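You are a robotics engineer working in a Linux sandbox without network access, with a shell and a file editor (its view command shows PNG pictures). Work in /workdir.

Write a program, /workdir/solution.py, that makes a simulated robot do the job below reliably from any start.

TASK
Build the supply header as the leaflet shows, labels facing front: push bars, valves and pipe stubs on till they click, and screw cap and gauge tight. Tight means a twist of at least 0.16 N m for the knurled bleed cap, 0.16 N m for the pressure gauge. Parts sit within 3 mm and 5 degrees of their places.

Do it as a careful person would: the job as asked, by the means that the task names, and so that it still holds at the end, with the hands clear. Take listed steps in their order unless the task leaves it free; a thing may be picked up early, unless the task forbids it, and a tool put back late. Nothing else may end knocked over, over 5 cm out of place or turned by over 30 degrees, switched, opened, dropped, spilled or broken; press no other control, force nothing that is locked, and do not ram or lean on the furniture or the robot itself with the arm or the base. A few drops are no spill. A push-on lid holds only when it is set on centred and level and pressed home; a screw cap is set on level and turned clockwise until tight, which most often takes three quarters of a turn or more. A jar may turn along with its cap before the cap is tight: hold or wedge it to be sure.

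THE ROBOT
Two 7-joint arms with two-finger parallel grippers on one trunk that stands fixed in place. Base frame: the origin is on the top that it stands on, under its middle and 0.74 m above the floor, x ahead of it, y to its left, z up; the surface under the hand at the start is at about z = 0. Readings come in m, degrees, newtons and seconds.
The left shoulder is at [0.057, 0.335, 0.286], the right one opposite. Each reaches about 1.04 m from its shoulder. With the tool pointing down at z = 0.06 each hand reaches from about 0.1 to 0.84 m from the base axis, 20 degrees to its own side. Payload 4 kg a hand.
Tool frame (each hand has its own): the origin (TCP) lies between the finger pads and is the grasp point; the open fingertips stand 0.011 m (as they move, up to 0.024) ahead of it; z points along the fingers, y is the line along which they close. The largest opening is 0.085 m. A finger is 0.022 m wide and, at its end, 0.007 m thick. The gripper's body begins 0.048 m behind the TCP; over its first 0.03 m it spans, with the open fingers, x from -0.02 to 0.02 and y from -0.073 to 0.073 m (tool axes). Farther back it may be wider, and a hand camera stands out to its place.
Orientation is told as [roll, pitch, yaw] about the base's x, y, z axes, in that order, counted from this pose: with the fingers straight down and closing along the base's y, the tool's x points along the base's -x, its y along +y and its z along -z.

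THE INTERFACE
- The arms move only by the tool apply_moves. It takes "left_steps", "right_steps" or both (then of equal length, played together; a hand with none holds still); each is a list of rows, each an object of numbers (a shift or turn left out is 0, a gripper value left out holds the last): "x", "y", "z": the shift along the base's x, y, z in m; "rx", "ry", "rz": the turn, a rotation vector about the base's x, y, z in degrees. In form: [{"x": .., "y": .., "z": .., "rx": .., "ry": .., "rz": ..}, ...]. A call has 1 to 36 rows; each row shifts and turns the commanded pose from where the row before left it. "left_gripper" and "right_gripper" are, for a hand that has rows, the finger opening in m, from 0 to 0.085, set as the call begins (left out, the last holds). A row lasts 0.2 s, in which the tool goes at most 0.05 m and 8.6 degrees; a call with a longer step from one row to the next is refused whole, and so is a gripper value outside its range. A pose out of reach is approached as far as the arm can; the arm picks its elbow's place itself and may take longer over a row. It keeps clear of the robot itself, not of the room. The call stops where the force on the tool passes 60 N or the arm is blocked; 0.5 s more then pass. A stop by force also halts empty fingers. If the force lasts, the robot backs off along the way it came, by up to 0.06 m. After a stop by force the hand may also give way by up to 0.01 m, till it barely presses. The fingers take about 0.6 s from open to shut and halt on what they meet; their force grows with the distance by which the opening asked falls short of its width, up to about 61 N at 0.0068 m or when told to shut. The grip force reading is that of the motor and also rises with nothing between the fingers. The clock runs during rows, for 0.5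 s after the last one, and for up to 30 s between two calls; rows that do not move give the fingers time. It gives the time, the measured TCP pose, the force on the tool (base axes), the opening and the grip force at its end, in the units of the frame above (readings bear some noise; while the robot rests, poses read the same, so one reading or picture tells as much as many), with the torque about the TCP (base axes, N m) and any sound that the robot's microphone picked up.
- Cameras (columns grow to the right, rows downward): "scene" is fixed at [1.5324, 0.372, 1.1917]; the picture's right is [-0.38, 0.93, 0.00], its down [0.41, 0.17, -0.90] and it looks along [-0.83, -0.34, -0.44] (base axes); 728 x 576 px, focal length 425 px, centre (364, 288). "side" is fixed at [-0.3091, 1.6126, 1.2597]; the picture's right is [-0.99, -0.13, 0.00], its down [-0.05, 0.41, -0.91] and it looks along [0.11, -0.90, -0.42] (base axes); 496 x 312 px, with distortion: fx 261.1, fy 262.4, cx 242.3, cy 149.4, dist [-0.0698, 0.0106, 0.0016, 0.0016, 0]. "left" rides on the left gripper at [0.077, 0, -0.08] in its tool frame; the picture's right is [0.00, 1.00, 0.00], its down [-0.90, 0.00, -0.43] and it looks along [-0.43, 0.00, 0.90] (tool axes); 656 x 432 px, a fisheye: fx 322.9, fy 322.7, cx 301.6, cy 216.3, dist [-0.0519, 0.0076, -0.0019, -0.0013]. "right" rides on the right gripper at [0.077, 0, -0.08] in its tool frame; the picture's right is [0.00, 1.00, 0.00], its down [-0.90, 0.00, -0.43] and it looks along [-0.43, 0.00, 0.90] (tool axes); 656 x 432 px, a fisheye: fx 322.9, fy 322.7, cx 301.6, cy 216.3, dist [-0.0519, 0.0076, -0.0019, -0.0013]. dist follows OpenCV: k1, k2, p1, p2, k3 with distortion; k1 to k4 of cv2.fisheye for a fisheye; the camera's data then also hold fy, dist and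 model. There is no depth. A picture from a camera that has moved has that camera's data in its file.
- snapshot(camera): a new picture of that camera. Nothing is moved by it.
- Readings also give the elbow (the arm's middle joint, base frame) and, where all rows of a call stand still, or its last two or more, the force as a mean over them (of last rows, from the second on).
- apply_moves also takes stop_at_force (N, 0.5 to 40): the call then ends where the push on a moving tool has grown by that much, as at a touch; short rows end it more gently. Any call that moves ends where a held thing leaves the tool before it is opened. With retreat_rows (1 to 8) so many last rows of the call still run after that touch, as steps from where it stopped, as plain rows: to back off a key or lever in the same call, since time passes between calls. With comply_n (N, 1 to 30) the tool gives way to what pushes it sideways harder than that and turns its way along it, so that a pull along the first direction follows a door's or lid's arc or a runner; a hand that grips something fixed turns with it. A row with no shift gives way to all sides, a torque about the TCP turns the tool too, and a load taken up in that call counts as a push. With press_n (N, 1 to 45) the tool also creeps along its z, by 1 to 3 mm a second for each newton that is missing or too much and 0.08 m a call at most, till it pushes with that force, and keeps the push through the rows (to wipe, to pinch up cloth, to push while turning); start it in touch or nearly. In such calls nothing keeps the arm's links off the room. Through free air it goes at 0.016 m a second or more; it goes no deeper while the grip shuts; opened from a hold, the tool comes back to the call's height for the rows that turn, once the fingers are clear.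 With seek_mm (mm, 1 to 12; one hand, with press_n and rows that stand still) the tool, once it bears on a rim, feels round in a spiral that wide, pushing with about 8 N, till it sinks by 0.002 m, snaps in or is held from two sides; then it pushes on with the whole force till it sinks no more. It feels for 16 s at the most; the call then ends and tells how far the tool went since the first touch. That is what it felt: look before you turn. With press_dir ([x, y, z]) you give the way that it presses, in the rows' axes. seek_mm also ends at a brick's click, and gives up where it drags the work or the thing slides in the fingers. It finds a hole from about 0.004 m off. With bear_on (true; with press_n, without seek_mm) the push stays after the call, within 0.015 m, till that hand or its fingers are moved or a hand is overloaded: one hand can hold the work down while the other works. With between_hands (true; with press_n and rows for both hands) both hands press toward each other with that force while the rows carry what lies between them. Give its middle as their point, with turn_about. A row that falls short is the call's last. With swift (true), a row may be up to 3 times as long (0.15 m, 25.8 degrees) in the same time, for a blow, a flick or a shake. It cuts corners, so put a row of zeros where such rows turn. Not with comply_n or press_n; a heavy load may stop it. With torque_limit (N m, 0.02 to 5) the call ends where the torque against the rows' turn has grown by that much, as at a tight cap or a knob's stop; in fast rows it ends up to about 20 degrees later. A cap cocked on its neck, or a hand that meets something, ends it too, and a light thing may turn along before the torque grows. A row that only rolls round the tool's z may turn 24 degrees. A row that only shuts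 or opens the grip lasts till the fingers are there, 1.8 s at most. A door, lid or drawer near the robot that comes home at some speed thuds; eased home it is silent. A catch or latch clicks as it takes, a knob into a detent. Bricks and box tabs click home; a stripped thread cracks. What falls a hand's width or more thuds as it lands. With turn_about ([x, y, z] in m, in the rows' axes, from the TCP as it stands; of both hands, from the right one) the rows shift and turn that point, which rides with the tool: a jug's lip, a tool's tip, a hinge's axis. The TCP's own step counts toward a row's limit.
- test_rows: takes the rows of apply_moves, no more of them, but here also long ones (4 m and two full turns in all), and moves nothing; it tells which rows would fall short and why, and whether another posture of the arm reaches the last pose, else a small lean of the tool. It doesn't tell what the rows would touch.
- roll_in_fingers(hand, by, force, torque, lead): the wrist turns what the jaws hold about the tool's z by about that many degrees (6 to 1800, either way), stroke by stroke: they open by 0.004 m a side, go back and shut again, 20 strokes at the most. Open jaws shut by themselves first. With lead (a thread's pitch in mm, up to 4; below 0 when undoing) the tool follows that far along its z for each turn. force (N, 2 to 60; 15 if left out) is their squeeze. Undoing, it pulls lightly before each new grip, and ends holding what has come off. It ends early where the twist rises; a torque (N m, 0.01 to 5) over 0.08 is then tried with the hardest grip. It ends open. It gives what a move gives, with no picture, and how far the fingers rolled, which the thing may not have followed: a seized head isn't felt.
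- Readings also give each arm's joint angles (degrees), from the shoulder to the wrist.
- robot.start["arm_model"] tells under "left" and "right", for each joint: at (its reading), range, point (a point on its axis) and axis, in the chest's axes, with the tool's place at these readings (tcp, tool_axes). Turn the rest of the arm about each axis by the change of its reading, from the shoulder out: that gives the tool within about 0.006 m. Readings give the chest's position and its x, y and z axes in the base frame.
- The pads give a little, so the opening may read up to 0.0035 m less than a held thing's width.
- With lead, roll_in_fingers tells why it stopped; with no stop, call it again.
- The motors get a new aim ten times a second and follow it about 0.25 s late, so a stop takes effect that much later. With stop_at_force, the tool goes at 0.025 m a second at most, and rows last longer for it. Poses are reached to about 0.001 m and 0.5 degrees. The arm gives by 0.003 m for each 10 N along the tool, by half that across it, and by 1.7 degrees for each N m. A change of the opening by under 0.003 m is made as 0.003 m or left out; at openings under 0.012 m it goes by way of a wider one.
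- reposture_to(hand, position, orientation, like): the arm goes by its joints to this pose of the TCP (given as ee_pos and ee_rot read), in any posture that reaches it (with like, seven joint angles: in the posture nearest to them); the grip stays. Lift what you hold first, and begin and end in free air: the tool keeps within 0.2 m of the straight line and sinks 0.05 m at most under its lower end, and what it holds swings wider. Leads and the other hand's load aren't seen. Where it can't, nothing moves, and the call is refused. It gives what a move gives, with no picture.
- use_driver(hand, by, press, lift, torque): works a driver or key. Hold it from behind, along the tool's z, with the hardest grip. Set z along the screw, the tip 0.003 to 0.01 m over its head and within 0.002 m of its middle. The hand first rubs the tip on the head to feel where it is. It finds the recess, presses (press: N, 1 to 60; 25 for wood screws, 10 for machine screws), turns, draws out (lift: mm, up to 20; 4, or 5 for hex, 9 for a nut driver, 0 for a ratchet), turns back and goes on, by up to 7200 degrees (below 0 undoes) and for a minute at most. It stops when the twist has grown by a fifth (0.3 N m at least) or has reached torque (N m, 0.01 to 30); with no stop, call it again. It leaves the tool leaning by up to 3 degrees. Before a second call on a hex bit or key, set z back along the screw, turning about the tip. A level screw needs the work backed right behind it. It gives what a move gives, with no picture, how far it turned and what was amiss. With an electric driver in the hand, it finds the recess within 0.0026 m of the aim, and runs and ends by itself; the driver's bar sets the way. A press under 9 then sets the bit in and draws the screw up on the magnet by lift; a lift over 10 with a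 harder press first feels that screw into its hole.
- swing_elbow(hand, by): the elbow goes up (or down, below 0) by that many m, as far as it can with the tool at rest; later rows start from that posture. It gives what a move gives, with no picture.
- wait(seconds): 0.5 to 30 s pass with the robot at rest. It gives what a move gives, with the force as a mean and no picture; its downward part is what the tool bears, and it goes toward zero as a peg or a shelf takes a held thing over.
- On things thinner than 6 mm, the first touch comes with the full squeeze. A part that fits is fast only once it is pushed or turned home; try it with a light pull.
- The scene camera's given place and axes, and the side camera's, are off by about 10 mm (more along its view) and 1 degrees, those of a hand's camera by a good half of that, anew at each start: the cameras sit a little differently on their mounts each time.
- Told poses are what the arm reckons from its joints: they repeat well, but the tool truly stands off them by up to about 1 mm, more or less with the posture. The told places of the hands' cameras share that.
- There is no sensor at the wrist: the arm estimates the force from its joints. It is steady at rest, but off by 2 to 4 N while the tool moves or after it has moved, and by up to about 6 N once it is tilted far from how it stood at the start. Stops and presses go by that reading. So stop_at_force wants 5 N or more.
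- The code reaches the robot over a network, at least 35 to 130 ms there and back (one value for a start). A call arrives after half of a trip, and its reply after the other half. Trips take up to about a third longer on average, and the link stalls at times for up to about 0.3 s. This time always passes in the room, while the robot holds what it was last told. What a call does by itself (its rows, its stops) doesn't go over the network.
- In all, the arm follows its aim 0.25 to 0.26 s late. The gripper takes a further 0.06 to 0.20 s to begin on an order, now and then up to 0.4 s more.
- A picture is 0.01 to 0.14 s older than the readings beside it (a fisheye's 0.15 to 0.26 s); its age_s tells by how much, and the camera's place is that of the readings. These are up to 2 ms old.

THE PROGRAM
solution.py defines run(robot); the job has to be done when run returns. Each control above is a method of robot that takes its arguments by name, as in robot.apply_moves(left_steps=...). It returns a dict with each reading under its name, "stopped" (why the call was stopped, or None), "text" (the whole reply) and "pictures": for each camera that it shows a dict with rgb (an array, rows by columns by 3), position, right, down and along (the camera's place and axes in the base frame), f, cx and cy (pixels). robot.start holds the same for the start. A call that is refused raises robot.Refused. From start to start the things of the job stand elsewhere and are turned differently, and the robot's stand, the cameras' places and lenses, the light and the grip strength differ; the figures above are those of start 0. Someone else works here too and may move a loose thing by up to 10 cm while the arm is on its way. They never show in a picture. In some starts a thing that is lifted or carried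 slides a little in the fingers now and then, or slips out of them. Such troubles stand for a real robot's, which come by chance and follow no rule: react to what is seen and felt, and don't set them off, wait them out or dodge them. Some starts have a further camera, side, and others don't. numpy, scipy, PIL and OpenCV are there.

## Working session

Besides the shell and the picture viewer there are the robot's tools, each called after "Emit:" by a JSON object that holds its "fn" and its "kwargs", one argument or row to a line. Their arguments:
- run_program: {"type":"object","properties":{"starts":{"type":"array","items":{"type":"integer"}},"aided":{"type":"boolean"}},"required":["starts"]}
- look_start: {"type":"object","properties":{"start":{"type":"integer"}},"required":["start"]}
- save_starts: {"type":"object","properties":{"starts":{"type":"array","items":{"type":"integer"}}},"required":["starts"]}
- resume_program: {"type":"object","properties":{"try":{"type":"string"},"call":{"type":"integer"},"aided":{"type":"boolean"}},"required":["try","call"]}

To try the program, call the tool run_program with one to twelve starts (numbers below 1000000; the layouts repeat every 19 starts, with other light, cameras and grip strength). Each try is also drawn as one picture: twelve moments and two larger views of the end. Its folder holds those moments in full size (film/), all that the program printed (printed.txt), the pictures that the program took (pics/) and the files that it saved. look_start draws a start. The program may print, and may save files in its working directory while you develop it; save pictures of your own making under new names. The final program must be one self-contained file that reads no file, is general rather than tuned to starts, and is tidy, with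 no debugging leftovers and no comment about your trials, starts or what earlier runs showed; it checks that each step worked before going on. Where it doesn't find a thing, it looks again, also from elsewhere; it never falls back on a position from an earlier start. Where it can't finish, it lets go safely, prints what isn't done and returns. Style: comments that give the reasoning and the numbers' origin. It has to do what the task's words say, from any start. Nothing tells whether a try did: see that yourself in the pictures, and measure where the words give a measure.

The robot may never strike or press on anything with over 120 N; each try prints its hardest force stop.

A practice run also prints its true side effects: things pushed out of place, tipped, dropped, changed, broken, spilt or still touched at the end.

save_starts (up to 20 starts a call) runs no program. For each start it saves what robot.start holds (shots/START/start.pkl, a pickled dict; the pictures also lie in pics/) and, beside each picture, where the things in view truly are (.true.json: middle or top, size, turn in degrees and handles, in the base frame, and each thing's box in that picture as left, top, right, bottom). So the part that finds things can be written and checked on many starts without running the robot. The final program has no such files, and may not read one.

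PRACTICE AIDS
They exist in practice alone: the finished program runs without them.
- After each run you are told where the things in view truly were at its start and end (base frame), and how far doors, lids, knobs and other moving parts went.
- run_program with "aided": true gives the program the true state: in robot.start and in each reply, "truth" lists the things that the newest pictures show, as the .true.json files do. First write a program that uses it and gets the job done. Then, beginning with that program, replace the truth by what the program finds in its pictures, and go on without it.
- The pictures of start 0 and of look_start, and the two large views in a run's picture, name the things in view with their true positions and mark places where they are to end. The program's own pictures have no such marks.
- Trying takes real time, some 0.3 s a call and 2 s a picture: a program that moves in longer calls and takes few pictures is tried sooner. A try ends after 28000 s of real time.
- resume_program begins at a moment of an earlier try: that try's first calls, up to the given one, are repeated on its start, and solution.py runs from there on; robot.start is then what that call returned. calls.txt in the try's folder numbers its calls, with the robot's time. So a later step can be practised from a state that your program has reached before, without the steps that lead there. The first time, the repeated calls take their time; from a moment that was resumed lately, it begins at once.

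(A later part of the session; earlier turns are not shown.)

```bash
cd /workdir; grep -v -E "^ *[0-9.]+     +[a-z]" runs/019_start185/log.txt | cut -c1-220 | sed -n 91,130p; echo ......; grep -v -E "^ *[0-9.]+     +[a-z]" runs/019_start189/log.txt | cut -c1-220 | head -50
```

```text
 902.2   locate 0.85 0.85 (3.4 0.0 -0.2|0.0 -0.0 0.0) true(-1.4 -0.1 0.7|yaw 0.0 tilt 0/0)
 907.9   grip (0.4 0.3 -0.7|-0.1 0.2 -0.2) 0.4
 912.6   hand col 0.48 loose 0.73 (-0.1 0.6 -0.9|-0.0 0.2 -0.1) true(-0.3 -1.0 1.0|yaw 0.0 tilt 0/0)
 912.6   header 0.72 (1.2 -0.3 -0.1|0.0 -0.0 -0.0)
 915.4   above (0.1 0.3 12.6|0.1 -0.0 -0.1) true(-0.7 -1.1 0.3|yaw 0.0 tilt 0/0)
 916.7   touch (-0.6 -0.1 4.8|0.1 -0.0 -0.1) [ 0.6 -0.2  1.8]
 981.3   roll 94.3 ['fingers rolled: 890.0', 'strokes: 6']
1017.8   roll 93.3 ['fingers rolled: 193.0', 'strokes: 4', 'stopped: the twist at the wrist rose to the torque asked for']
1020.6 TROUBLE INJECTED DOUBT
1088.6   perched? gauge 0.92 0.81
1088.6 survey 15 [('red valve', [0.288, 0.572, 0.012])]
1088.6   lying [('red valve', [0.288, 0.571, 0.012], 91)] due 15
1088.6 gauge right cost 10.7 from [0.224, 0.318, 0.074] lean 0/0 yaw -105/-105 w 42 tip 13 seat
1134.3   locate 0.88 0.78 (0.8 -0.1 -0.2|0.0 -0.0 0.0) true(-1.8 -0.5 -0.8|yaw 0.0 tilt 0/0)
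1139.3   grip (-0.7 0.7 0.2|-0.2 0.2 -0.2) 0.4
1201.8   roll 97.2 ['fingers rolled: -700.0', 'strokes: 5']
1276.1   roll 99.7 ['fingers rolled: -551.0', 'strokes: 6', 'stopped: the twist at the wrist rose to the torque asked for']
1282.5   hand col 0.36 loose 0.63 (-0.5 0.6 1.3|0.1 -9.6 0.1) true(-0.6 0.0 -0.7|yaw 0.0 tilt 8/0)
1282.5   SLID (-0.4 -3.4 -1.0|-9.2 2.6 -0.1) true(-1.0 0.6 0.6|yaw 0.0 tilt 8/9)
1282.5   header 0.55 (0.2 0.0 -0.2|0.0 0.0 -0.1)
1285.1   above (-0.2 0.2 20.7|-0.4 -0.2 0.1) true(-0.7 0.2 0.4|yaw 0.0 tilt 1/0)
1286.3   touch (-0.1 0.4 20.2|-0.4 -0.2 0.1) [ 1.2 -1.7 -0.3]
1303.5   SEEK (-3.3 2.0 18.9|0.2 -0.3 -0.4) [ 1.41 -1.73  6.99]
1303.5 TROUBLE the gauge does not go in
1311.9   hand col 0.63 loose 0.50 (-0.6 0.3 -1.0|0.1 -9.0 0.2) true(-0.7 -0.6 1.9|yaw 0.0 tilt 8/0)
1311.9   SLID (-0.7 -3.4 1.1|-8.7 2.4 -0.2) true(-0.8 0.2 1.0|yaw 0.0 tilt 8/9)
1314.4   ASIDE the gauge met something as it was put down
1320.2   hand col 0.81 loose 0.72 (-0.7 0.1 -0.3|0.0 -9.6 0.1) true(0.4 0.0 0.9|yaw 0.0 tilt 7/0)
1320.2   SLID (-1.8 -3.2 0.3|-8.2 4.9 -0.1) true(0.7 0.7 0.8|yaw 0.0 tilt 7/10)
1322.9   down (0.2 -0.3 -0.7|0.1 0.0 -0.1) [ 1.1 -2.6  0.3]
1395.1   perched? gauge 0.05 0.22
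1395.1 survey 15 [('red valve', [0.288, 0.572, 0.012])]
1395.1   lying [('red valve', [0.288, 0.571, 0.012], 91)] due 15
1395.1 gauge right cost 5.5 from [0.313, 0.103, 0.017] lean 0/0 yaw -123/-105 w 42 tip 13 seat
1441.7   locate 0.85 0.87 (-0.8 -0.6 -0.2|0.0 -0.0 0.0) true(-0.9 -0.5 0.7|yaw 0.0 tilt 0/0)
1446.8   grip (0.0 0.7 0.0|0.1 -0.3 -0.1) 0.1
1451.6   hand col 0.40 loose 0.61 (-0.1 0.2 -1.2|-0.0 1.9 0.0) true(-0.8 -1.0 0.2|yaw 0.0 tilt 0/0)
1451.6   header 0.57 (-0.3 0.2 -0.1|0.0 0.0 -0.1)
1454.3   above (-0.1 -0.3 21.2|0.3 -0.1 -0.2) true(-0.5 -1.7 0.0|yaw 0.0 tilt 0/0)
1455.5   touch (-0.1 -0.4 21.2|0.2 -0.1 -0.2) [ 1.5 -1.5  1.6]
......
  62.4 survey 17 []
  62.4   lying [] due 17
  62.4 red bar left cost 1.9 from [0.403, 0.598, 0.025] lean 0/0 yaw -74/-90 w 26 tip 3 seat
 101.1   locate 0.67 0.82 (0.2 -0.2 -0.3|0.0 0.0 0.1) true(0.1 0.5 0.2|yaw 0.2 tilt 0/0)
 106.1   grip (-0.7 0.6 -0.4|-0.0 -0.0 0.1) -0.3
 111.4   hand col 0.84 loose 0.65 (-0.3 0.6 -0.1|0.2 0.4 0.1) true(0.2 0.8 0.1|yaw 0.1 tilt 0/0)
 111.4   header 0.91 (0.5 -0.4 -0.5|0.0 -0.0 0.0)
 114.0   above (0.4 0.1 23.6|-0.2 0.1 -0.0) true(0.1 0.4 -0.1|yaw 0.1 tilt 0/0)
 115.8   touch (0.0 0.1 1.5|-0.1 0.1 -0.0) [-0.6 -1.3 -1.1]
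 118.0   press 32 False (0.0 0.1 1.1|-0.2 0.0 -0.0) [-3.57 -2.24 25.65]
 120.2   press 40 True (-0.5 -0.1 0.3|-0.2 -0.1 -0.0) [-4.11 -2.53 34.63]
 124.5   header 0.94 (-0.3 -0.1 -0.2|0.0 0.0 -0.0)
 124.5   inspect 0.81 0.6 true(-0.2 0.6 0.7|yaw 0.1 tilt 0/0)
 124.5 blue bar left cost 4.1 from [0.424, 0.347, 0.025] lean 30/30 yaw -111/-90 w 26 tip 9 seat
 129.0   locate 0.68 0.86 (0.8 0.4 0.2|-0.0 -0.0 -0.1) true(-0.5 -0.6 -0.2|yaw 0.2 tilt 0/0)
 134.7   grip (-0.1 0.8 -0.4|-0.1 0.1 0.1) -0.3
 140.3   hand col 0.51 loose 0.16 (0.0 0.3 1.0|0.2 0.8 0.0) true(-0.2 -0.3 -0.3|yaw -0.1 tilt 0/0)
 140.3   header 0.65 (0.7 -0.2 0.3|0.0 -0.0 -0.2)
 146.6   above (0.2 1.0 23.1|-0.1 -0.1 -0.0) true(-0.0 -0.2 -0.8|yaw 0.3 tilt 0/0)
 148.5   touch (-0.5 0.8 1.9|0.2 0.1 -0.0) [-2.3 -0.7 -1.6]
 150.7   press 32 True (-0.6 1.2 0.5|-0.1 0.1 -0.0) [-7.01  2.51 23.91]
 155.4   header 0.66 (-0.2 0.3 0.1|0.0 -0.0 -0.0)
 155.4   inspect 0.86 0.3 true(-0.7 0.4 0.2|yaw 0.3 tilt 0/0)
 155.4 gauge right cost 5.7 from [0.408, 0.102, 0.017] lean 0/0 yaw -135/-105 w 42 tip 13 seat
 169.8   locate 0.92 0.85 (-0.5 -0.2 -0.2|0.0 -0.0 0.0) true(0.7 -0.0 0.8|yaw 0.0 tilt 0/0)
 175.5   grip (0.2 0.5 -0.3|0.1 -0.1 0.2) 0.0
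 180.6   hand col 0.53 loose 0.72 (0.1 -0.2 0.2|-0.0 0.2 0.0) true(0.6 1.3 0.3|yaw 0.0 tilt 0/0)
 180.6   header 0.76 (-0.7 0.2 -0.2|0.0 0.0 0.1)
 183.3   above (-0.3 0.1 12.2|-0.2 0.1 -0.1) true(0.7 1.2 0.3|yaw 0.0 tilt 0/0)
 184.5   touch (0.3 -0.1 9.4|-0.1 0.0 -0.2) [-0.6  0.  -0.2]
 201.9   SEEK (-0.1 -0.9 5.5|0.7 -0.2 -1.5) [ 1.76 -0.27  7.38]
 268.6   roll 95.1 ['fingers rolled: 900.0', 'strokes: 6']
 304.8   roll 94.0 ['fingers rolled: 183.0', 'strokes: 4', 'stopped: the twist at the wrist rose to the torque asked for']
 307.7 TROUBLE INJECTED DOUBT
 377.4   perched? gauge 0.91 0.87
 377.4 survey 15 []
 377.4   lying [] due 15
 377.4 gauge right cost 11.1 from [0.223, 0.317, 0.074] lean 0/0 yaw -105/-105 w 42 tip 13 seat
 422.9   locate 0.88 0.81 (-0.8 0.2 -0.3|0.0 -0.0 0.0) true(0.5 0.0 -0.5|yaw 0.0 tilt 0/0)
 428.8   grip (0.7 0.0 -0.5|0.1 0.3 0.3) 0.0
 491.2   roll 97.1 ['fingers rolled: -700.0', 'strokes: 5']
 565.4   roll 101.0 ['fingers rolled: -551.0', 'strokes: 6', 'stopped: the twist at the wrist rose to the torque asked for']
 571.4   hand col 0.32 loose 0.71 (-0.5 -0.2 3.5|0.1 -7.2 0.2) true(-0.1 -0.2 -3.1|yaw 0.0 tilt 9/0)
 571.4   SLID (-0.9 -2.5 -3.3|-6.9 2.0 -0.1) true(0.3 0.3 0.4|yaw 0.0 tilt 9/7)
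 571.4   header 0.58 (-0.1 0.0 0.2|0.0 0.0 -0.0)
 574.1   above (-0.2 0.6 21.0|0.2 -0.0 -0.0) true(0.6 0.5 0.3|yaw 0.0 tilt 2/0)
 575.3   touch (0.0 0.5 20.7|0.2 -0.0 -0.0) [ 0.9 -0.6  1. ]
 592.5   SEEK (0.3 2.5 20.2|0.3 -0.1 -1.3) [ 0.81 -0.94  7.62]
 592.5 TROUBLE the gauge does not go in
 600.4   hand col 0.63 loose 0.74 (-0.6 0.3 0.3|0.1 -5.7 0.2) true(0.9 0.5 0.8|yaw 0.0 tilt 6/0)
```

```bash
cd /workdir; ls runs/019_start185 | head; ls runs/019_start185/film | head -20; cat dev/common.py | head -120
```

```text
calls.txt
film
film.png
log.txt
pics
printed.txt
rec.pkl
solution.py
trace.txt
00_0s.png
01_59s.png
02_121s.png
03_216s.png
04_360s.png
05_517s.png
06_811s.png
07_1087s.png
08_1425s.png
09_1824s.png
10_2131s.png
11_2633s.png

import pickle, time
LOG=open('log.txt','w'); T0=time.time(); NOW=[0.0]; TRUTH={}; REC=[]
def P(*a):
    if a[0] is not None: print('%6.1f'%NOW[0],*a,file=LOG,flush=True)
def brief(k):
    o=[]
    for n,v in k.items():
        if n.endswith('_steps'):
            s=np.array([[r.get(c,0) for c in('x','y','z','rx','ry','rz')] for r in v]).sum(0)
            o.append(f"{n[0]}x{len(v)}{np.round(s*[1e3,1e3,1e3,1,1,1],1).tolist()}")
        else: o.append(f"{n}={np.round(v,3).tolist() if not isinstance(v,(str,bool)) else v}")
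    return ' '.join(o)
class Spy:
    "records calls; hides the truth from the program"
    def __init__(s,r):
        s.r=r; s.Refused=r.Refused; s.start=dict(r.start); s.n=0; s.f=open('trace.txt','w'); s.last=r.start
        s.truth=s.start.pop('truth',None); REC.append(dict(start=s.start,truth=s.truth))
    def __getattr__(s,name):
        def call(**k):
            s.n+=1
            try: r=getattr(s.r,name)(**k)
            except s.Refused as e: print(s.n,name,brief(k),'REFUSED',e,file=s.f,flush=True); raise
            if 'truth' in r: s.truth=r.pop('truth')
            if s.n%40==0: pickle.dump(REC,open('rec.pkl','wb'))
            t=''
            if 'time' in r:
                NOW[0]=r['time']; s.last=r; h=k.get('hand') or ('left' if 'left_steps' in k else 'right' if 'right_steps' in k else None)
                if h: t=f"p{np.round(np.array(r[h+'_ee_pos'])*1e3,1).tolist()} r{r[h+'_ee_rot']} F{r.get(h+'_mean force',r[h+'_wrist_force'])} T{r[h+'_torque']} w{r[h+'_grip_width']}"
            keys=('left_','right_','time','chest')
            x=' | '.join(l for l in r['text'].split('\n') if not l.startswith(keys)) if name!='snapshot' else ''
            print(s.n,'%.1f'%NOW[0],name,brief(k),'->',t,x[:420],file=s.f,flush=True)
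            if name=='snapshot':
                c=k['camera']; REC.append(dict(n=s.n,hand=c,pic={a:b for a,b in r['pictures'][c].items() if a!='rgb'},reply={a:b for a,b in s.last.items() if a not in('pictures','text')},truth=s.truth))
            return r
        return call
def kindof(n):
    c=RED if ('red' in n or 'hot' in n) else BLUE
    return BAR[c] if 'bar' in n else VALVE[c] if 'valve' in n else STUB[c] if 'stub' in n else CAP if 'cap' in n else GAUGE
def fmt(a,b):
    d=between(a,b); return '(%.1f %.1f %.1f|%.1f %.1f %.1f)'%(*(d[:3]*1e3),*np.degrees(d[3:]))
def truthof(part,pose=None):
    m=carry(part.pose if pose is None else pose,part.shape.middle); c=[t for t in (SPY.truth or []) if kindof(t['name']) is part.kind]
    return min(c,key=lambda t:np.linalg.norm(m-t['centre'])) if c else None
def err1(part,pose):
    t=truthof(part,pose)
    if t is None: return '?'
    e=(np.array(t['centre'])-carry(pose,part.shape.middle))*1e3; dy=0 if part.kind.round or t['tilt']>5 else wrapped(t['yaw']+90-heading(pose[:3,0]))
    return 'true(%.1f %.1f %.1f|yaw %.1f tilt %d/%.0f)'%(*e,dy,t['tilt'],angle(pose[:3,2],UP))
def errors(parts):
    if len(parts)==1: return err1(parts[0],parts[0].pose)
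    return [(p.kind.name,p.middle.round(3).tolist()) for p in parts if p.kind is not RACK and p.pose[2,2]<.9]
def offseat(F,step,part=None):
    if part is not None: return err1(part,F.seat(step))
    return err1(F.move.part,F.move.arm.pose@F.held)
def inhand(F,view):
    arm,part=F.move.arm,F.move.part; pads=arm.pose@shift(0,0,.015); o=Part(part.kind,part.pose); others=F.bench.things(but=part)
    c=agreement(part,others,[view]); e=fit(o,others,[view],(.3,.3,5,.3,8,1),(8,4,2,2),pads)
    return 'col %.2f loose %.2f '%(c,e)+fmt(inverse(pads)@part.pose@shift(part.shape.middle),inverse(pads)@o.pose@shift(part.shape.middle))+' '+err1(part,part.pose)
def glance(F,m):
    F.bench.look(m.arm); m.part.pose=m.arm.pose@F.held; return err1(m.part,m.part.pose)
def note(F,tag,part):
    B=F.bench; T=B.things()
    REC[-1].update(tag=tag,things=[(t.kind.name,t.pose.copy()) for t in T],index=T.index(part),nfitted=len(B.fitted),held=None if F.held is None else F.held.copy(),mount={a.name:a.mount for a in B.arms},grey={a.name:a.grey for a in B.arms})
def describe(m):
    a,b=m.tools[0],m.tools[-1]
    if m.how in(SHOVE,TURN): return f"{m.arm.name} cost {m.cost:.1f} {'SHOVE' if m.how==SHOVE else 'TURN'} from {m.part.middle.round(3).tolist()} lean {angle(a[:3,2],-UP):.0f} yaw {yaw_and_lean(a)[0]:.0f} at {(a[:3,3]*1e3).round()} by {((b-a)[:3,3]*1e3).round()}"
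    return f"{m.arm.name} cost {m.cost:.1f} from {m.part.middle.round(3).tolist()} lean {angle(a[:3,2],-UP):.0f}/{angle(b[:3,2],-UP):.0f} yaw {yaw_and_lean(a)[0]:.0f}/{yaw_and_lean(b)[0]:.0f} w {m.grasp.width*1e3:.0f} tip {carry(m.grasp.pose,np.array([0,0,.024]))[2]*1e3:.0f} "+('seat' if m.how==FIT else f"{'TIP' if m.how==TIP_UP else 'to'} {m.goal[:3,3].round(2).tolist()} up {m.goal[2,2]:.0f}")
def maydrop(F,goal): pass
```

```bash
cd /workdir; awk '$2>=420 && $2<=575' runs/019_start189/trace.txt | cut -c1-520
```

```text
178 421.8 apply_moves rx33[-167.0, 802.6, -226.3, -0.2, 0.1, 39.7] right_gripper=0.054 -> p[223.0, 317.2, 175.5] r[0.2, 0.0, -105.4] F[0.6, -0.3, 0.3] T[-0.07, -0.1, 0.08] w0.0544 right joints allow a turn about the tool's z of: [190.0, -180.0]
179 422.9 wait seconds=0.5 ->  
180 422.9 snapshot camera=right ->  
181 427.1 apply_moves rx17[-0.6, -0.0, -80.9, 0.2, 0.1, 0.3] stop_at_force=10 -> p[222.4, 317.1, 92.5] r[-0.2, 0.0, -104.9] F[0.1, -0.2, -0.1] T[-0.1, -0.03, 0.05] w0.0541 right joints allow a turn about the tool's z of: [190.0, -190.0]
182 428.8 apply_moves rx1[0.0, 0.0, 0.0, 0.0, 0.0, 0.0] right_gripper=0.0 -> p[223.1, 317.0, 93.0] r[-0.2, 0.0, -104.8] F[-0.09, -0.37, 0.15] T[-0.06, -0.02, 0.01] w0.0416 right joints allow a turn about the tool's z of: [190.0, -190.0]
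183 430.0 apply_moves rx3[0.0, 0.0, 12.0, 0.0, 0.0, 0.0] stop_at_force=9 -> p[223.1, 317.0, 93.0] r[-0.2, 0.0, -104.8] F[-0.3, -0.3, 0.1] T[-0.08, -0.02, 0.02] w0.0416 right joints allow a turn about the tool's z of: [190.0, -190.0] | stopped in row 3 (right hand): the force on the tool changed by as much as was asked; the commanded pose now lies on the row's line, as far along as the tool got
184 430.8 apply_moves rx1[0.0, 0.0, 0.0, 0.0, 0.0, 0.0] stop_at_force=7 -> p[223.1, 317.0, 93.0] r[-0.2, 0.0, -104.8] F[-0.31, -0.45, 0.1] T[-0.07, 0.0, 0.0] w0.0416 right joints allow a turn about the tool's z of: [190.0, -190.0]
185 491.2 roll_in_fingers hand=right by=-700 force=20 torque=0.35 lead=-1.7 -> p[223.1, 317.5, 97.1] r[-0.5, -0.2, 54.7] F[0.98, -0.54, 0.47] T[-0.12, 0.24, -0.01] w0.0611 fingers rolled: -700.0 | strokes: 5
186 492.9 apply_moves rx1[0.0, 0.0, 0.0, 0.0, 0.0, 0.0] right_gripper=0.0 -> p[223.1, 317.5, 97.2] r[-0.5, -0.2, 54.7] F[1.17, -0.82, 0.68] T[-0.14, 0.21, 0.01] w0.0416 right joints allow a turn about the tool's z of: [350.0, -30.0]
187 565.4 roll_in_fingers hand=right by=-700 force=20 torque=0.35 lead=-1.7 -> p[222.5, 316.4, 101.0] r[0.8, 0.0, -107.3] F[0.72, -0.51, -0.69] T[0.01, 0.09, 0.02] w0.0614 fingers rolled: -551.0 | strokes: 6 | stopped: the twist at the wrist rose to the torque asked for
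188 567.1 apply_moves rx1[0.0, 0.0, 0.0, 0.0, 0.0, 0.0] right_gripper=0.0 -> p[222.4, 316.5, 101.1] r[0.8, 0.0, -107.3] F[0.95, -0.23, -0.68] T[0.02, 0.15, 0.02] w0.0416 right joints allow a turn about the tool's z of: [190.0, -200.0]
189 568.1 apply_moves rx2[0.0, 0.0, 30.0, 0.0, 0.0, 0.0] -> p[222.2, 317.2, 134.5] r[0.8, 0.2, -107.3] F[1.3, -0.6, -0.1] T[0.01, 0.14, -0.22] w0.0416 right joints allow a turn about the tool's z of: [180.0, -190.0] | heard: pop
190 568.1 test_rows rx4[0.8, -0.3, -42.4, 0.2, 1.2, 2.2] ->  every row is in reach
191 570.3 apply_moves rx7[0.8, -0.3, 2.6, 0.2, 1.2, 2.2] -> p[223.3, 316.8, 134.5] r[-0.2, -0.2, -105.3] F[1.0, 0.9, 0.1] T[-0.43, -0.05, -0.04] w0.0416 right joints allow a turn about the tool's z of: [190.0, -190.0]
192 571.4 wait seconds=0.5 ->  
193 571.4 snapshot camera=right ->  
194 572.7 apply_moves rx2[-0.9, -1.8, -15.0, 7.2, -1.9, 0.0] -> p[223.1, 315.2, 118.9] r[-0.3, 7.6, -105.3] F[0.7, -1.6, 0.9] T[0.31, 0.07, 0.04] w0.0416 right joints allow a turn about the tool's z of: [200.0, -200.0]
195 574.1 apply_moves rx3[-0.8, -0.9, -10.3, 0.0, 0.0, 0.0] stop_at_force=7 -> p[222.2, 315.2, 116.6] r[-0.3, 7.4, -105.3] F[0.3, -1.0, 0.6] T[0.08, -0.02, -0.01] w0.0416 right joints allow a turn about the tool's z of: [200.0, -200.0] | stopped in row 3 (right hand): the force on the tool changed by as much as was asked; the commanded pose now lies on the row's line, as far along as the tool got
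```

```bash
cd /workdir; cat /tmp/v1.py; grep -v -E "^ *[0-9.]+     +[a-z]" runs/019_start194/log.txt | cut -c1-200 | head -64
```

```text
# v1.py run start t0 t1 name-or-xyz [size] : close-ups
exec(open('/workdir/dev/lib.py').read())
run,st,t0,t1,what=sys.argv[1:6]; size=float(sys.argv[6]) if len(sys.argv)>6 else .08; N=int(sys.argv[7]) if len(sys.argv)>7 else 8
f=f'runs/{run}_start{st}'
B,v,p,e=loadat(f,'take',0)
V=viewsof(f,float(t0),float(t1),B)
if ',' in what: c=np.array(eval(what))*MM
else: c=np.array([t for t in V[-1].truth if what in t['name']][0]['centre'])
print(c,len(V))
class T: middle=c
ims=[cropv(v,c,size,240)[0] for v in nearest_views(V,T,N)]
ims+=[ims[0]*0]*(N-len(ims))
save('/tmp/a.png',np.vstack([np.hstack(ims[i:i+4]) for i in range(0,N,4)]))
  62.0 survey 17 []
  62.0   lying [] due 17
  62.0 red bar left cost 3.5 from [0.42, 0.463, 0.025] lean 15/15 yaw 77/90 w 26 tip 6 seat
  96.1   locate 0.71 0.8 (-1.0 1.3 -0.2|-0.0 0.0 0.1) true(1.2 0.2 0.2|yaw -0.4 tilt 0/0)
 101.3   grip (-0.6 0.3 1.2|0.1 -0.0 0.1) -0.2
 106.6   hand col 0.66 loose 0.62 (0.2 0.7 -0.3|0.0 -0.5 0.1) true(0.3 1.1 -0.6|yaw -0.0 tilt 0/0)
 106.6   header 0.95 (-2.0 1.5 -1.0|-0.0 -0.0 -0.1)
 109.2   above (-0.2 0.1 22.8|0.1 -0.1 0.2) true(0.2 0.0 0.2|yaw -0.1 tilt 0/0)
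 111.0   touch (1.1 -0.9 2.2|0.2 0.0 0.0) [ 0.1  1.4 -3.2]
 113.2   press 32 False (1.0 -1.6 2.0|0.3 -0.1 0.2) [ 0.44  2.98 24.23]
 115.4   press 40 True (1.3 -1.5 0.8|0.4 -0.1 0.2) [ 0.39  3.86 34.91]
 119.6   header 0.92 (-0.0 0.2 0.2|-0.0 0.0 0.0)
 119.6   inspect 0.79 0.4 true(2.0 -1.1 0.7|yaw 0.1 tilt 0/0)
 119.6 blue bar right cost 5.6 from [0.429, 0.164, 0.025] lean 0/0 yaw -100/-90 w 26 tip 3 seat
 136.6   locate 0.76 0.86 (0.7 0.2 0.1|-0.0 0.0 -0.1) true(-0.4 -0.3 -0.1|yaw -0.4 tilt 0/0)
 141.8   grip (-1.2 0.0 0.8|-0.4 0.2 -0.1) -0.2
 147.1   hand col 0.89 loose 0.73 (-0.1 0.3 0.2|-0.1 -0.1 0.0) true(-0.6 -0.3 -0.2|yaw 0.3 tilt 0/0)
 147.1   header 0.7 (2.7 -1.4 0.5|0.0 -0.0 0.1)
 149.7   above (-0.0 -0.2 23.2|0.2 -0.0 0.2) true(-0.7 0.4 0.1|yaw -0.2 tilt 0/0)
 151.2   touch (-0.5 0.5 1.6|0.1 -0.0 0.2) [ 0.4 -1.5  0.5]
 153.4   press 32 True (-0.4 -0.0 0.3|0.3 -0.1 0.2) [ -2.15 -11.84  22.3 ]
 157.9   header 0.75 (-0.1 -0.1 0.1|0.0 -0.0 -0.1)
 157.9   inspect 0.87 0.1 true(-0.6 0.3 0.1|yaw 0.0 tilt 0/0)
 157.9 gauge right cost 0.9 from [0.319, -0.007, 0.017] lean 0/0 yaw -117/-105 w 42 tip 13 seat
 163.1   locate 0.91 0.83 (-0.1 0.2 -0.1|0.0 -0.0 0.0) true(0.4 0.6 0.7|yaw 0.0 tilt 0/0)
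 168.6   grip (0.2 -0.5 -0.8|0.0 -0.1 -0.2) 0.1
 172.1 TROUBLE INJECTED DROP of gauge at [ 0.319 -0.007  0.151]
 243.4   perched? gauge 0.07 0.23
 243.4 survey 15 []
 243.4   lying [] due 15
 243.4 gauge right cost 1.1 from [0.321, -0.004, 0.017] lean 0/0 yaw -122/-105 w 42 tip 13 seat
 286.1   locate 0.91 0.81 (-0.2 -0.1 -0.1|0.0 -0.0 0.0) true(-0.7 0.7 0.6|yaw 0.0 tilt 0/0)
 291.8   grip (0.2 0.7 0.3|-0.1 -0.0 0.4) 0.1
 296.8   hand col 0.61 loose 0.76 (-0.0 0.4 0.1|0.0 0.6 -0.1) true(-0.0 0.4 0.1|yaw 0.0 tilt 1/0)
 296.8   header 0.78 (-0.0 0.1 -0.2|0.0 0.0 -0.0)
 299.3   above (0.7 0.4 11.9|-0.1 0.2 0.1) true(-0.2 0.8 0.4|yaw 0.0 tilt 0/0)
 300.7   touch (-0.0 -0.2 5.8|-0.0 0.2 0.1) [-1.2  1.7 -0.4]
 365.6   roll 95.2 ['fingers rolled: 910.0', 'strokes: 6']
 392.4   roll 92.8 ['fingers rolled: 143.0', 'strokes: 3', 'stopped: the twist at the wrist rose to the torque asked for']
 396.1   header 0.85 (-0.4 0.3 -0.3|-0.0 -0.0 -0.0)
 396.1   inspect 0.91 -0.1 true(-0.2 -0.1 0.7|yaw 0.0 tilt 0/0)
 396.1 bleed cap right cost 2.9 from [0.288, 0.12, 0.009] lean 0/0 yaw -105/-120 w 28 tip 2 seat
 403.3   locate 0.81 0.93 (0.0 0.3 0.0|0.0 -0.0 -0.0) true(-0.5 -0.4 0.2|yaw 0.0 tilt 0/0)
 408.3   grip (0.0 0.5 0.6|-0.3 -0.2 0.0) 0.3
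 412.3   hand col 0.98 loose 0.78 (0.1 0.3 -0.8|-0.0 2.2 0.0) true(-0.5 -0.5 0.5|yaw 0.0 tilt 0/0)
 412.3   header 0.74 (0.2 -0.3 0.2|0.0 0.0 0.0)
 414.9   above (-0.2 -0.4 14.2|0.3 0.1 -0.2) true(-0.2 -0.4 -0.1|yaw 0.0 tilt 0/0)
 416.4   touch (0.1 0.4 5.7|0.2 -0.0 -0.2) [ 0.8  0.6 -1.2]
 480.5   roll 83.9 ['fingers rolled: 900.0', 'strokes: 6']
 508.6   roll 82.9 ['fingers rolled: 156.0', 'strokes: 3', 'stopped: the twist at the wrist rose to the torque asked for']
 511.6 TROUBLE INJECTED DOUBT
 576.3   perched? bleed cap 0.75 0.96
 576.3 survey 14 []
 576.3   lying [] due 14
 576.3 bleed cap left cost 7.0 from [0.307, 0.217, 0.065] lean 0/0 yaw 150/150 w 28 tip 2 seat
 612.0   locate 0.65 0.94 (-2.0 -0.6 0.0|-0.0 0.0 0.0) true(1.7 0.8 0.5|yaw 0.0 tilt 0/0)
 617.1   grip (0.4 1.2 -0.3|0.0 -0.1 0.3) 0.3
 677.5   roll 84.8 ['fingers rolled: -700.0', 'strokes: 5']
 735.1   roll 86.7 ['fingers rolled: -441.0', 'strokes: 5', 'stopped: the twist at the wrist rose to the torque asked for']
 741.3   hand col 0.92 loose 0.72 (-0.2 0.1 0.5|0.0 -2.9 0.0) true(0.6 -0.5 -0.1|yaw 0.0 tilt 6/0)
 741.3   header 0.62 (-2.4 0.3 -0.8|-0.0 -0.0 0.0)
 743.7   above (0.3 0.6 23.3|-0.2 0.2 -0.2) true(0.8 -0.6 -0.4|yaw 0.0 tilt 5/0)
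 744.6   touch (0.3 0.6 23.2|-0.2 0.2 -0.2) [-0.5  1.5  0.3]
 751.0   SEEK (1.0 -0.5 7.9|0.3 -0.2 0.0) [0.04 2.21 6.38]
```

```bash
cd /workdir; grep -v -E "^ *[0-9.]+     +[a-z]" runs/019_start188/log.txt | cut -c1-190 | awk '$1>1380' | grep -v -E "header|above|  grip|locate" | head -70; cat runs/019_start188/printed.txt | tail -5
```

```text
1383.1   inspect 0.92 0.9 true(-1.2 -0.9 -0.8|yaw -0.9 tilt 1/0)
1383.1   yaw -2.2 true(-1.2 -0.9 -0.8|yaw -0.9 tilt 1/0)
1383.1 red stub left cost 0.9 from [0.244, 0.041, 0.04] lean 0/0 yaw 122/165 w 17 tip 37 seat
1402.3   hand col 0.95 loose 0.52 (0.2 -0.1 -0.4|0.1 0.3 0.1) true(-0.0 0.9 -0.1|yaw 0.0 tilt 0/0)
1406.9   touch (0.0 0.0 1.3|-0.1 -0.0 0.0) [-1.1 -0.3  1.2]
1409.0   press 32 True (0.2 -0.9 -0.4|0.1 0.1 -0.0) [-5.68  1.46 27.87]
1418.7   inspect 0.9 1.1 true(0.4 -0.2 -0.6|yaw 0.0 tilt 1/0)
1418.7   yaw 0.3 true(-0.4 -0.2 -0.6|yaw 0.2 tilt 1/0)
1418.7 red stub left cost 0.7 from [0.25, 0.091, 0.041] lean 2/0 yaw -179/120 w 17 tip 37 seat
1437.9   hand col 0.94 loose 0.64 (-0.7 0.2 -2.0|0.0 -3.2 0.1) true(-1.0 1.3 -0.1|yaw 0.0 tilt 2/0)
1442.2   touch (0.8 -0.4 1.2|-0.4 -0.1 -0.2) [0.  1.5 1.6]
1444.4   press 32 True (1.1 -0.5 0.2|-0.9 -0.2 -0.1) [-3.97 -3.03 28.12]
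1452.4   inspect 0.9 0.0 true(0.4 -0.3 -0.9|yaw 0.0 tilt 0/0)
1452.4   yaw -0.6 true(-0.3 -0.3 -0.9|yaw -0.8 tilt 0/0)
1452.4 red stub left cost 1.0 from [0.239, -0.009, 0.04] lean 1/0 yaw 124/-120 w 17 tip 37 seat
1470.7   hand col 0.96 loose 0.44 (0.3 0.0 1.0|-0.0 0.8 0.1) true(0.2 0.9 -0.4|yaw 0.0 tilt 0/0)
1474.2   touch (0.1 1.4 19.4|-0.1 0.2 0.4) [0.2 1.1 1.8]
1483.4   SEEK (2.6 0.6 1.1|-0.5 1.5 0.3) [-1.21  0.26  7.52]
1486.3   press 32 True (2.8 0.4 -0.6|0.2 0.8 -0.0) [-6.25  0.61 28.08]
1494.8   inspect 0.87 3.5 true(1.7 0.2 -0.7|yaw 0.0 tilt 2/0)
1494.8   yaw -3.3 true(0.0 -0.8 0.3|yaw -1.8 tilt 2/0)
1506.4   TURN left cost 4.8 TURN from [0.304, 0.386, 0.083] lean 0 yaw -153 at [308. 386. 125.] by [0. 0. 0.] -1.0
1516.5   inspect 0.84 -0.3 true(-0.4 1.4 -0.7|yaw 0.0 tilt 2/0)
1516.5   yaw -1.0 true(-1.1 0.4 0.3|yaw 1.2 tilt 2/0)
1516.5 blue valve left cost 6.5 from [0.244, 0.484, 0.027] lean 15/15 yaw 163/180 w 27 tip 33 seat
1536.5   hand col 0.95 loose 0.82 (-0.2 -0.0 -0.5|0.3 -0.0 -0.8) true(-0.5 0.5 0.3|yaw 0.1 tilt 1/0)
1540.4   touch (0.7 -0.2 10.0|0.0 0.3 0.2) [ 0.3 -0.9 -7.9]
1542.6   press 32 True (0.8 0.1 -0.3|-0.0 0.6 0.1) [-1.59  1.27 19.86]
1560.5   inspect 0.94 2.1 true(-0.5 -0.4 0.3|yaw 0.1 tilt 1/0)
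1560.5   yaw -1.0 true(-0.5 -0.4 0.3|yaw 0.1 tilt 1/0)
1560.5 blue valve left cost 8.8 from [0.105, 0.46, 0.027] lean 30/30 yaw -155/-163 w 27 tip 34 seat
1582.5   hand col 0.95 loose 0.73 (-0.3 0.4 0.1|0.0 0.3 -0.1) true(-2.2 -0.1 -0.1|yaw 0.3 tilt 1/0)
1586.5   touch (-0.3 0.5 12.6|-0.1 0.0 -0.2) [-2.7  1.1 -0.1]
1588.7   press 32 True (-0.0 0.4 1.2|-0.0 0.5 -0.3) [-2.21  5.33 20.51]
1591.8 INJECTED TURN
1600.3   TURN left cost 4.4 TURN from [0.221, 0.327, 0.082] lean 10 yaw 170 at [229. 327. 124.] by [-0.  3. -0.] -1.0
1613.0   inspect 0.94 0.3 true(1.1 -3.0 0.2|yaw 40.1 tilt 0/0)
1613.0   yaw 39.5 true(1.1 -3.0 0.2|yaw 40.1 tilt 0/0)
1624.8   TURN left cost 4.5 TURN from [0.219, 0.328, 0.083] lean 10 yaw 174 at [227. 328. 124.] by [-1. -3.  0.] -1.0
1635.2   inspect 0.91 -1.3 true(-0.3 -1.1 -1.0|yaw 8.1 tilt 0/0)
1635.2   yaw 7.4 true(-0.3 -1.1 -1.0|yaw 8.1 tilt 0/0)
1647.0   TURN left cost 4.4 TURN from [0.219, 0.328, 0.083] lean 10 yaw 172 at [228. 328. 125.] by [-0. -1.  0.] -1.7
1657.2   inspect 0.92 0.4 true(-0.6 -0.4 -1.1|yaw 2.1 tilt 1/0)
1657.2   yaw 1.5 true(-0.6 -0.4 -1.1|yaw 2.1 tilt 1/0)
1657.2 blue valve left cost 16.2 from [0.153, 0.628, 0.012] lean 45/45 yaw -33/-128 w 36 tip 29 to [0.21, 0.58, 0.0] up 1
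1696.7   hand col 0.88 loose 0.79 (0.7 -0.2 0.8|-0.0 2.6 -0.3) true(-1.6 -0.2 -0.7|yaw 2.8 tilt 1/1)
1699.0   down (0.3 0.0 0.4|-0.3 -0.1 -0.2) [0.6 0.8 5.3]
1702.1 blue valve left cost 4.6 from [0.21, 0.58, 0.027] lean 15/15 yaw 103/-17 w 27 tip 22 seat
1727.9   hand col 0.96 loose 0.58 (0.2 1.0 0.1|0.2 0.1 1.1) true(-0.5 1.0 0.1|yaw 0.0 tilt 0/0)
1732.0   touch (-0.0 -1.0 9.1|-0.2 -0.2 0.1) [-0.2  0.5 -5. ]
1734.2   press 32 True (0.2 -1.0 -0.7|-0.0 -0.1 0.2) [-1.86 -1.75 20.81]
1739.6   inspect 0.94 -0.5 true(-0.3 -0.3 -1.0|yaw 0.1 tilt 0/0)
1739.6   yaw 0.0 true(-0.3 -0.3 -1.0|yaw 0.1 tilt 0/0)
1739.6 blue stub left cost 1.0 from [0.19, -0.005, 0.04] lean 10/10 yaw 90/165 w 17 tip 38 seat
1755.9 TROUBLE INJECTED DROP of blue stub at [0.225 0.052 0.209]
1834.8   perched? blue stub 0.05 0.47
1834.8 survey 4 []
1834.8   lying [] due 4
1834.8 blue stub left cost 1.4 from [0.2, 0.096, 0.041] lean 10/10 yaw 87/165 w 17 tip 38 seat
1874.1   hand col 0.92 loose 0.67 (0.0 -0.2 0.3|0.2 -0.4 -0.3) true(0.3 0.6 -0.8|yaw 0.0 tilt 0/0)
1878.5   touch (-0.5 0.2 1.2|0.0 -0.2 0.1) [-0.5  0.7  2. ]
1880.6   press 32 True (-1.0 -0.2 -0.1|0.3 0.1 -0.0) [-3.67  1.62 28.11]
1889.9   inspect 0.94 -0.7 true(-0.6 -0.3 -0.9|yaw 0.0 tilt 0/0)
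1889.9   yaw -0.5 true(-0.3 -0.2 -1.0|yaw 0.2 tilt 0/0)
1889.9 blue stub left cost 1.9 from [0.196, 0.009, 0.061] lean 10/10 yaw 96/180 w 17 tip 38 seat
1906.6 TROUBLE INJECTED DROP of blue stub at [0.268 0.156 0.258]
1974.2   perched? blue stub 0.1 0.66
1974.2 survey 3 [('blue stub', [0.279, 0.143, 0.021])]
1974.2   lying [('blue pipe stub', [0.279, 0.143, 0.021], 65)] due 3
1974.2 blue stub right cost 16.5 from [0.279, 0.143, 0.021] lean 19/45 yaw 90/150 w 15 tip 44 to [0.35, 0.08, 0.0] up 1
```

```bash
cd /workdir; sed -n 120,200p dev/common.py; cat dev/m_drop.py 2>/dev/null || ls dev
```

```text
# ---- practice only: fault injection
RNG=None; DROPPED=set()
def maydrop(F,goal):
    m=F.move; key=sum(s.part is not None for s in F.steps)
    if key in DROPPED or m.how!=FIT: return
    DROPPED.add(key)
    if RNG.random()>(.3 if m.part.kind in BAR.values() else .6 if m.part.kind in SCREWED else .28): return
    arm=m.arm; h=safe_height(arm,arm.pose,goal,F.bench.relief(but=m.part),carry(F.held,m.part.shape.skin))
    a,b=arm.aloft(arm.pose,h),arm.aloft(goal,h)
    for lw in(False,True):
        path=[a]+arm.arc(a,b,lw)
        if arm.follow(path,arm.joints,3): break
    else: return
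    rows=arm.rows_through(path,.045); k=int(RNG.random()*len(rows))
    if k>34: arm.rows(rows[:k-34]); rows=rows[k-34:]; k=34
    if k: arm.rows(rows[:k])
    arm.rows((rows[k:k+2]+[{}])[:2],grip=m.grasp.opening); p=arm.pose[:3,3].round(3)
    arm.grip(0); raise Trouble(f'INJECTED DROP of {m.part.kind.name} at {p}')
_inspect=Fitter.inspect
def inspect(F,step,part):
    valve=part if step.kind in VALVE.values() else step.after.part if step.kind in STUB.values() else None
    key=('i',id(step))
    if key not in DROPPED:
        DROPPED.add(key); r=RNG.random()
        if valve and r<.12: P('INJECTED TURN'); F.turn_handle(valve,RNG.choice([-7,7,-40,40]))
        elif r>(.88 if step.kind in SCREWED else .96): raise Trouble('INJECTED DOUBT')
    return _inspect(F,step,part)
Fitter.inspect=inspect
_press=Arm.press
def press(arm,force,**k):
    if force==32 and RNG.random()<.06: arm.skip=True; P('INJECTED NO PRESS')
    if force in(32,40) and getattr(arm,'skip',0):
        arm.skip=force==32; return
    return _press(arm,force,**k)
Arm.press=press
_build=Fitter.build
def build(F):
    global RNG
    RNG=np.random.default_rng(int(F.robot.start['pictures']['left']['rgb'].sum()))
    while F.due():
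        try: _build(F)
        except Trouble as t:
            s=F.due()[0]; P('GIVEN UP',s.kind.name,t); print('given up',s.kind.name,t)
            if s.after is None or NOW[0]>2400: raise
            F.steps=[x for x in F.steps if x is not s and x.after is not s]
Fitter.build=build
_survey=Bench.survey
def survey(B,seats):
    if NOW[0]>2600: raise KeyError('time')
    _survey(B,seats)
    T=B.things(); REC[-1].update(tag='survey',things=[(t.kind.name,t.pose.copy()) for t in T],index=0,nfitted=len(B.fitted),held=None,mount={a.name:a.mount for a in B.arms},grey={a.name:a.grey for a in B.arms},seats=[(k.name,s) for k,s in seats])
    P('  lying',[(t['name'],t['centre'],t['tilt']) for t in SPY.truth or [] if t['tilt']>5], 'due',sum(len(g) for g in GROUPS)-len(B.fitted))
Bench.survey=survey
```

```bash
cd /workdir; grep -v -E "^ *[0-9.]+     +[a-z]" runs/019_start188/log.txt | cut -c1-190 | awk '$1>1974' | grep -v -E "header|above|  grip|locate" | head -30; cat runs/019_start188/printed.txt | tail -5; ls runs/019_start188/film
```

```text
1974.2   perched? blue stub 0.1 0.66
1974.2 survey 3 [('blue stub', [0.279, 0.143, 0.021])]
1974.2   lying [('blue pipe stub', [0.279, 0.143, 0.021], 65)] due 3
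1974.2 blue stub right cost 16.5 from [0.279, 0.143, 0.021] lean 19/45 yaw 90/150 w 15 tip 44 to [0.35, 0.08, 0.0] up 1
2010.7   hand col 0.95 loose 0.66 (0.4 0.2 0.8|-0.1 1.2 0.7) true(-0.4 0.1 -0.2|yaw 0.0 tilt 2/0)
2012.9   down (0.1 0.0 0.0|0.2 0.1 0.3) [0.7 0.9 4.2]
2015.6 blue stub left cost 1.7 from [0.35, 0.08, 0.035] lean 10/10 yaw 138/180 w 17 tip 38 seat
2046.8   hand col 0.92 loose 0.58 (0.0 -0.0 -0.0|0.1 -0.5 -0.2) true(-0.4 0.4 -0.1|yaw 0.0 tilt 0/0)
2050.5   touch (0.3 -1.1 19.3|0.2 0.2 -0.2) [-0.2  1.4 -0.4]
2058.9   SEEK (-0.5 3.1 0.7|-1.2 0.0 -0.1) [-1.11  1.9   6.3 ]
2061.8   press 32 True (-0.2 1.3 -0.6|-0.4 0.3 -0.1) [-2.63 -1.74 28.48]
2071.9   inspect 0.95 1.6 true(1.0 1.2 -0.8|yaw 0.0 tilt 1/0)
2071.9   yaw 0.8 true(0.3 0.2 -0.8|yaw 1.2 tilt 1/0)
2071.9 blue stub left cost 1.3 from [0.195, 0.045, 0.04] lean 10/10 yaw 109/-165 w 17 tip 38 seat
2089.0   hand col 0.92 loose 0.57 (0.2 0.0 0.4|0.0 0.4 -0.1) true(-0.3 1.3 0.1|yaw 0.0 tilt 0/0)
2093.6   touch (-0.3 -0.0 0.9|-0.1 0.2 -0.1) [-2.   2.1  1.4]
2095.8   press 32 True (0.6 0.7 -0.9|-0.3 0.7 -0.0) [-5.36  1.34 29.38]
2105.9   inspect 0.96 1.4 true(-0.6 -0.9 -0.7|yaw 0.0 tilt 1/0)
2105.9   yaw -1.2 true(-1.3 -0.8 -0.7|yaw 0.3 tilt 1/0)
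2111.9 real 8059
00_0s.png
01_43s.png
02_119s.png
03_176s.png
04_282s.png
05_419s.png
06_683s.png
07_1010s.png
08_1273s.png
09_1494s.png
10_1848s.png
11_2112s.png
```

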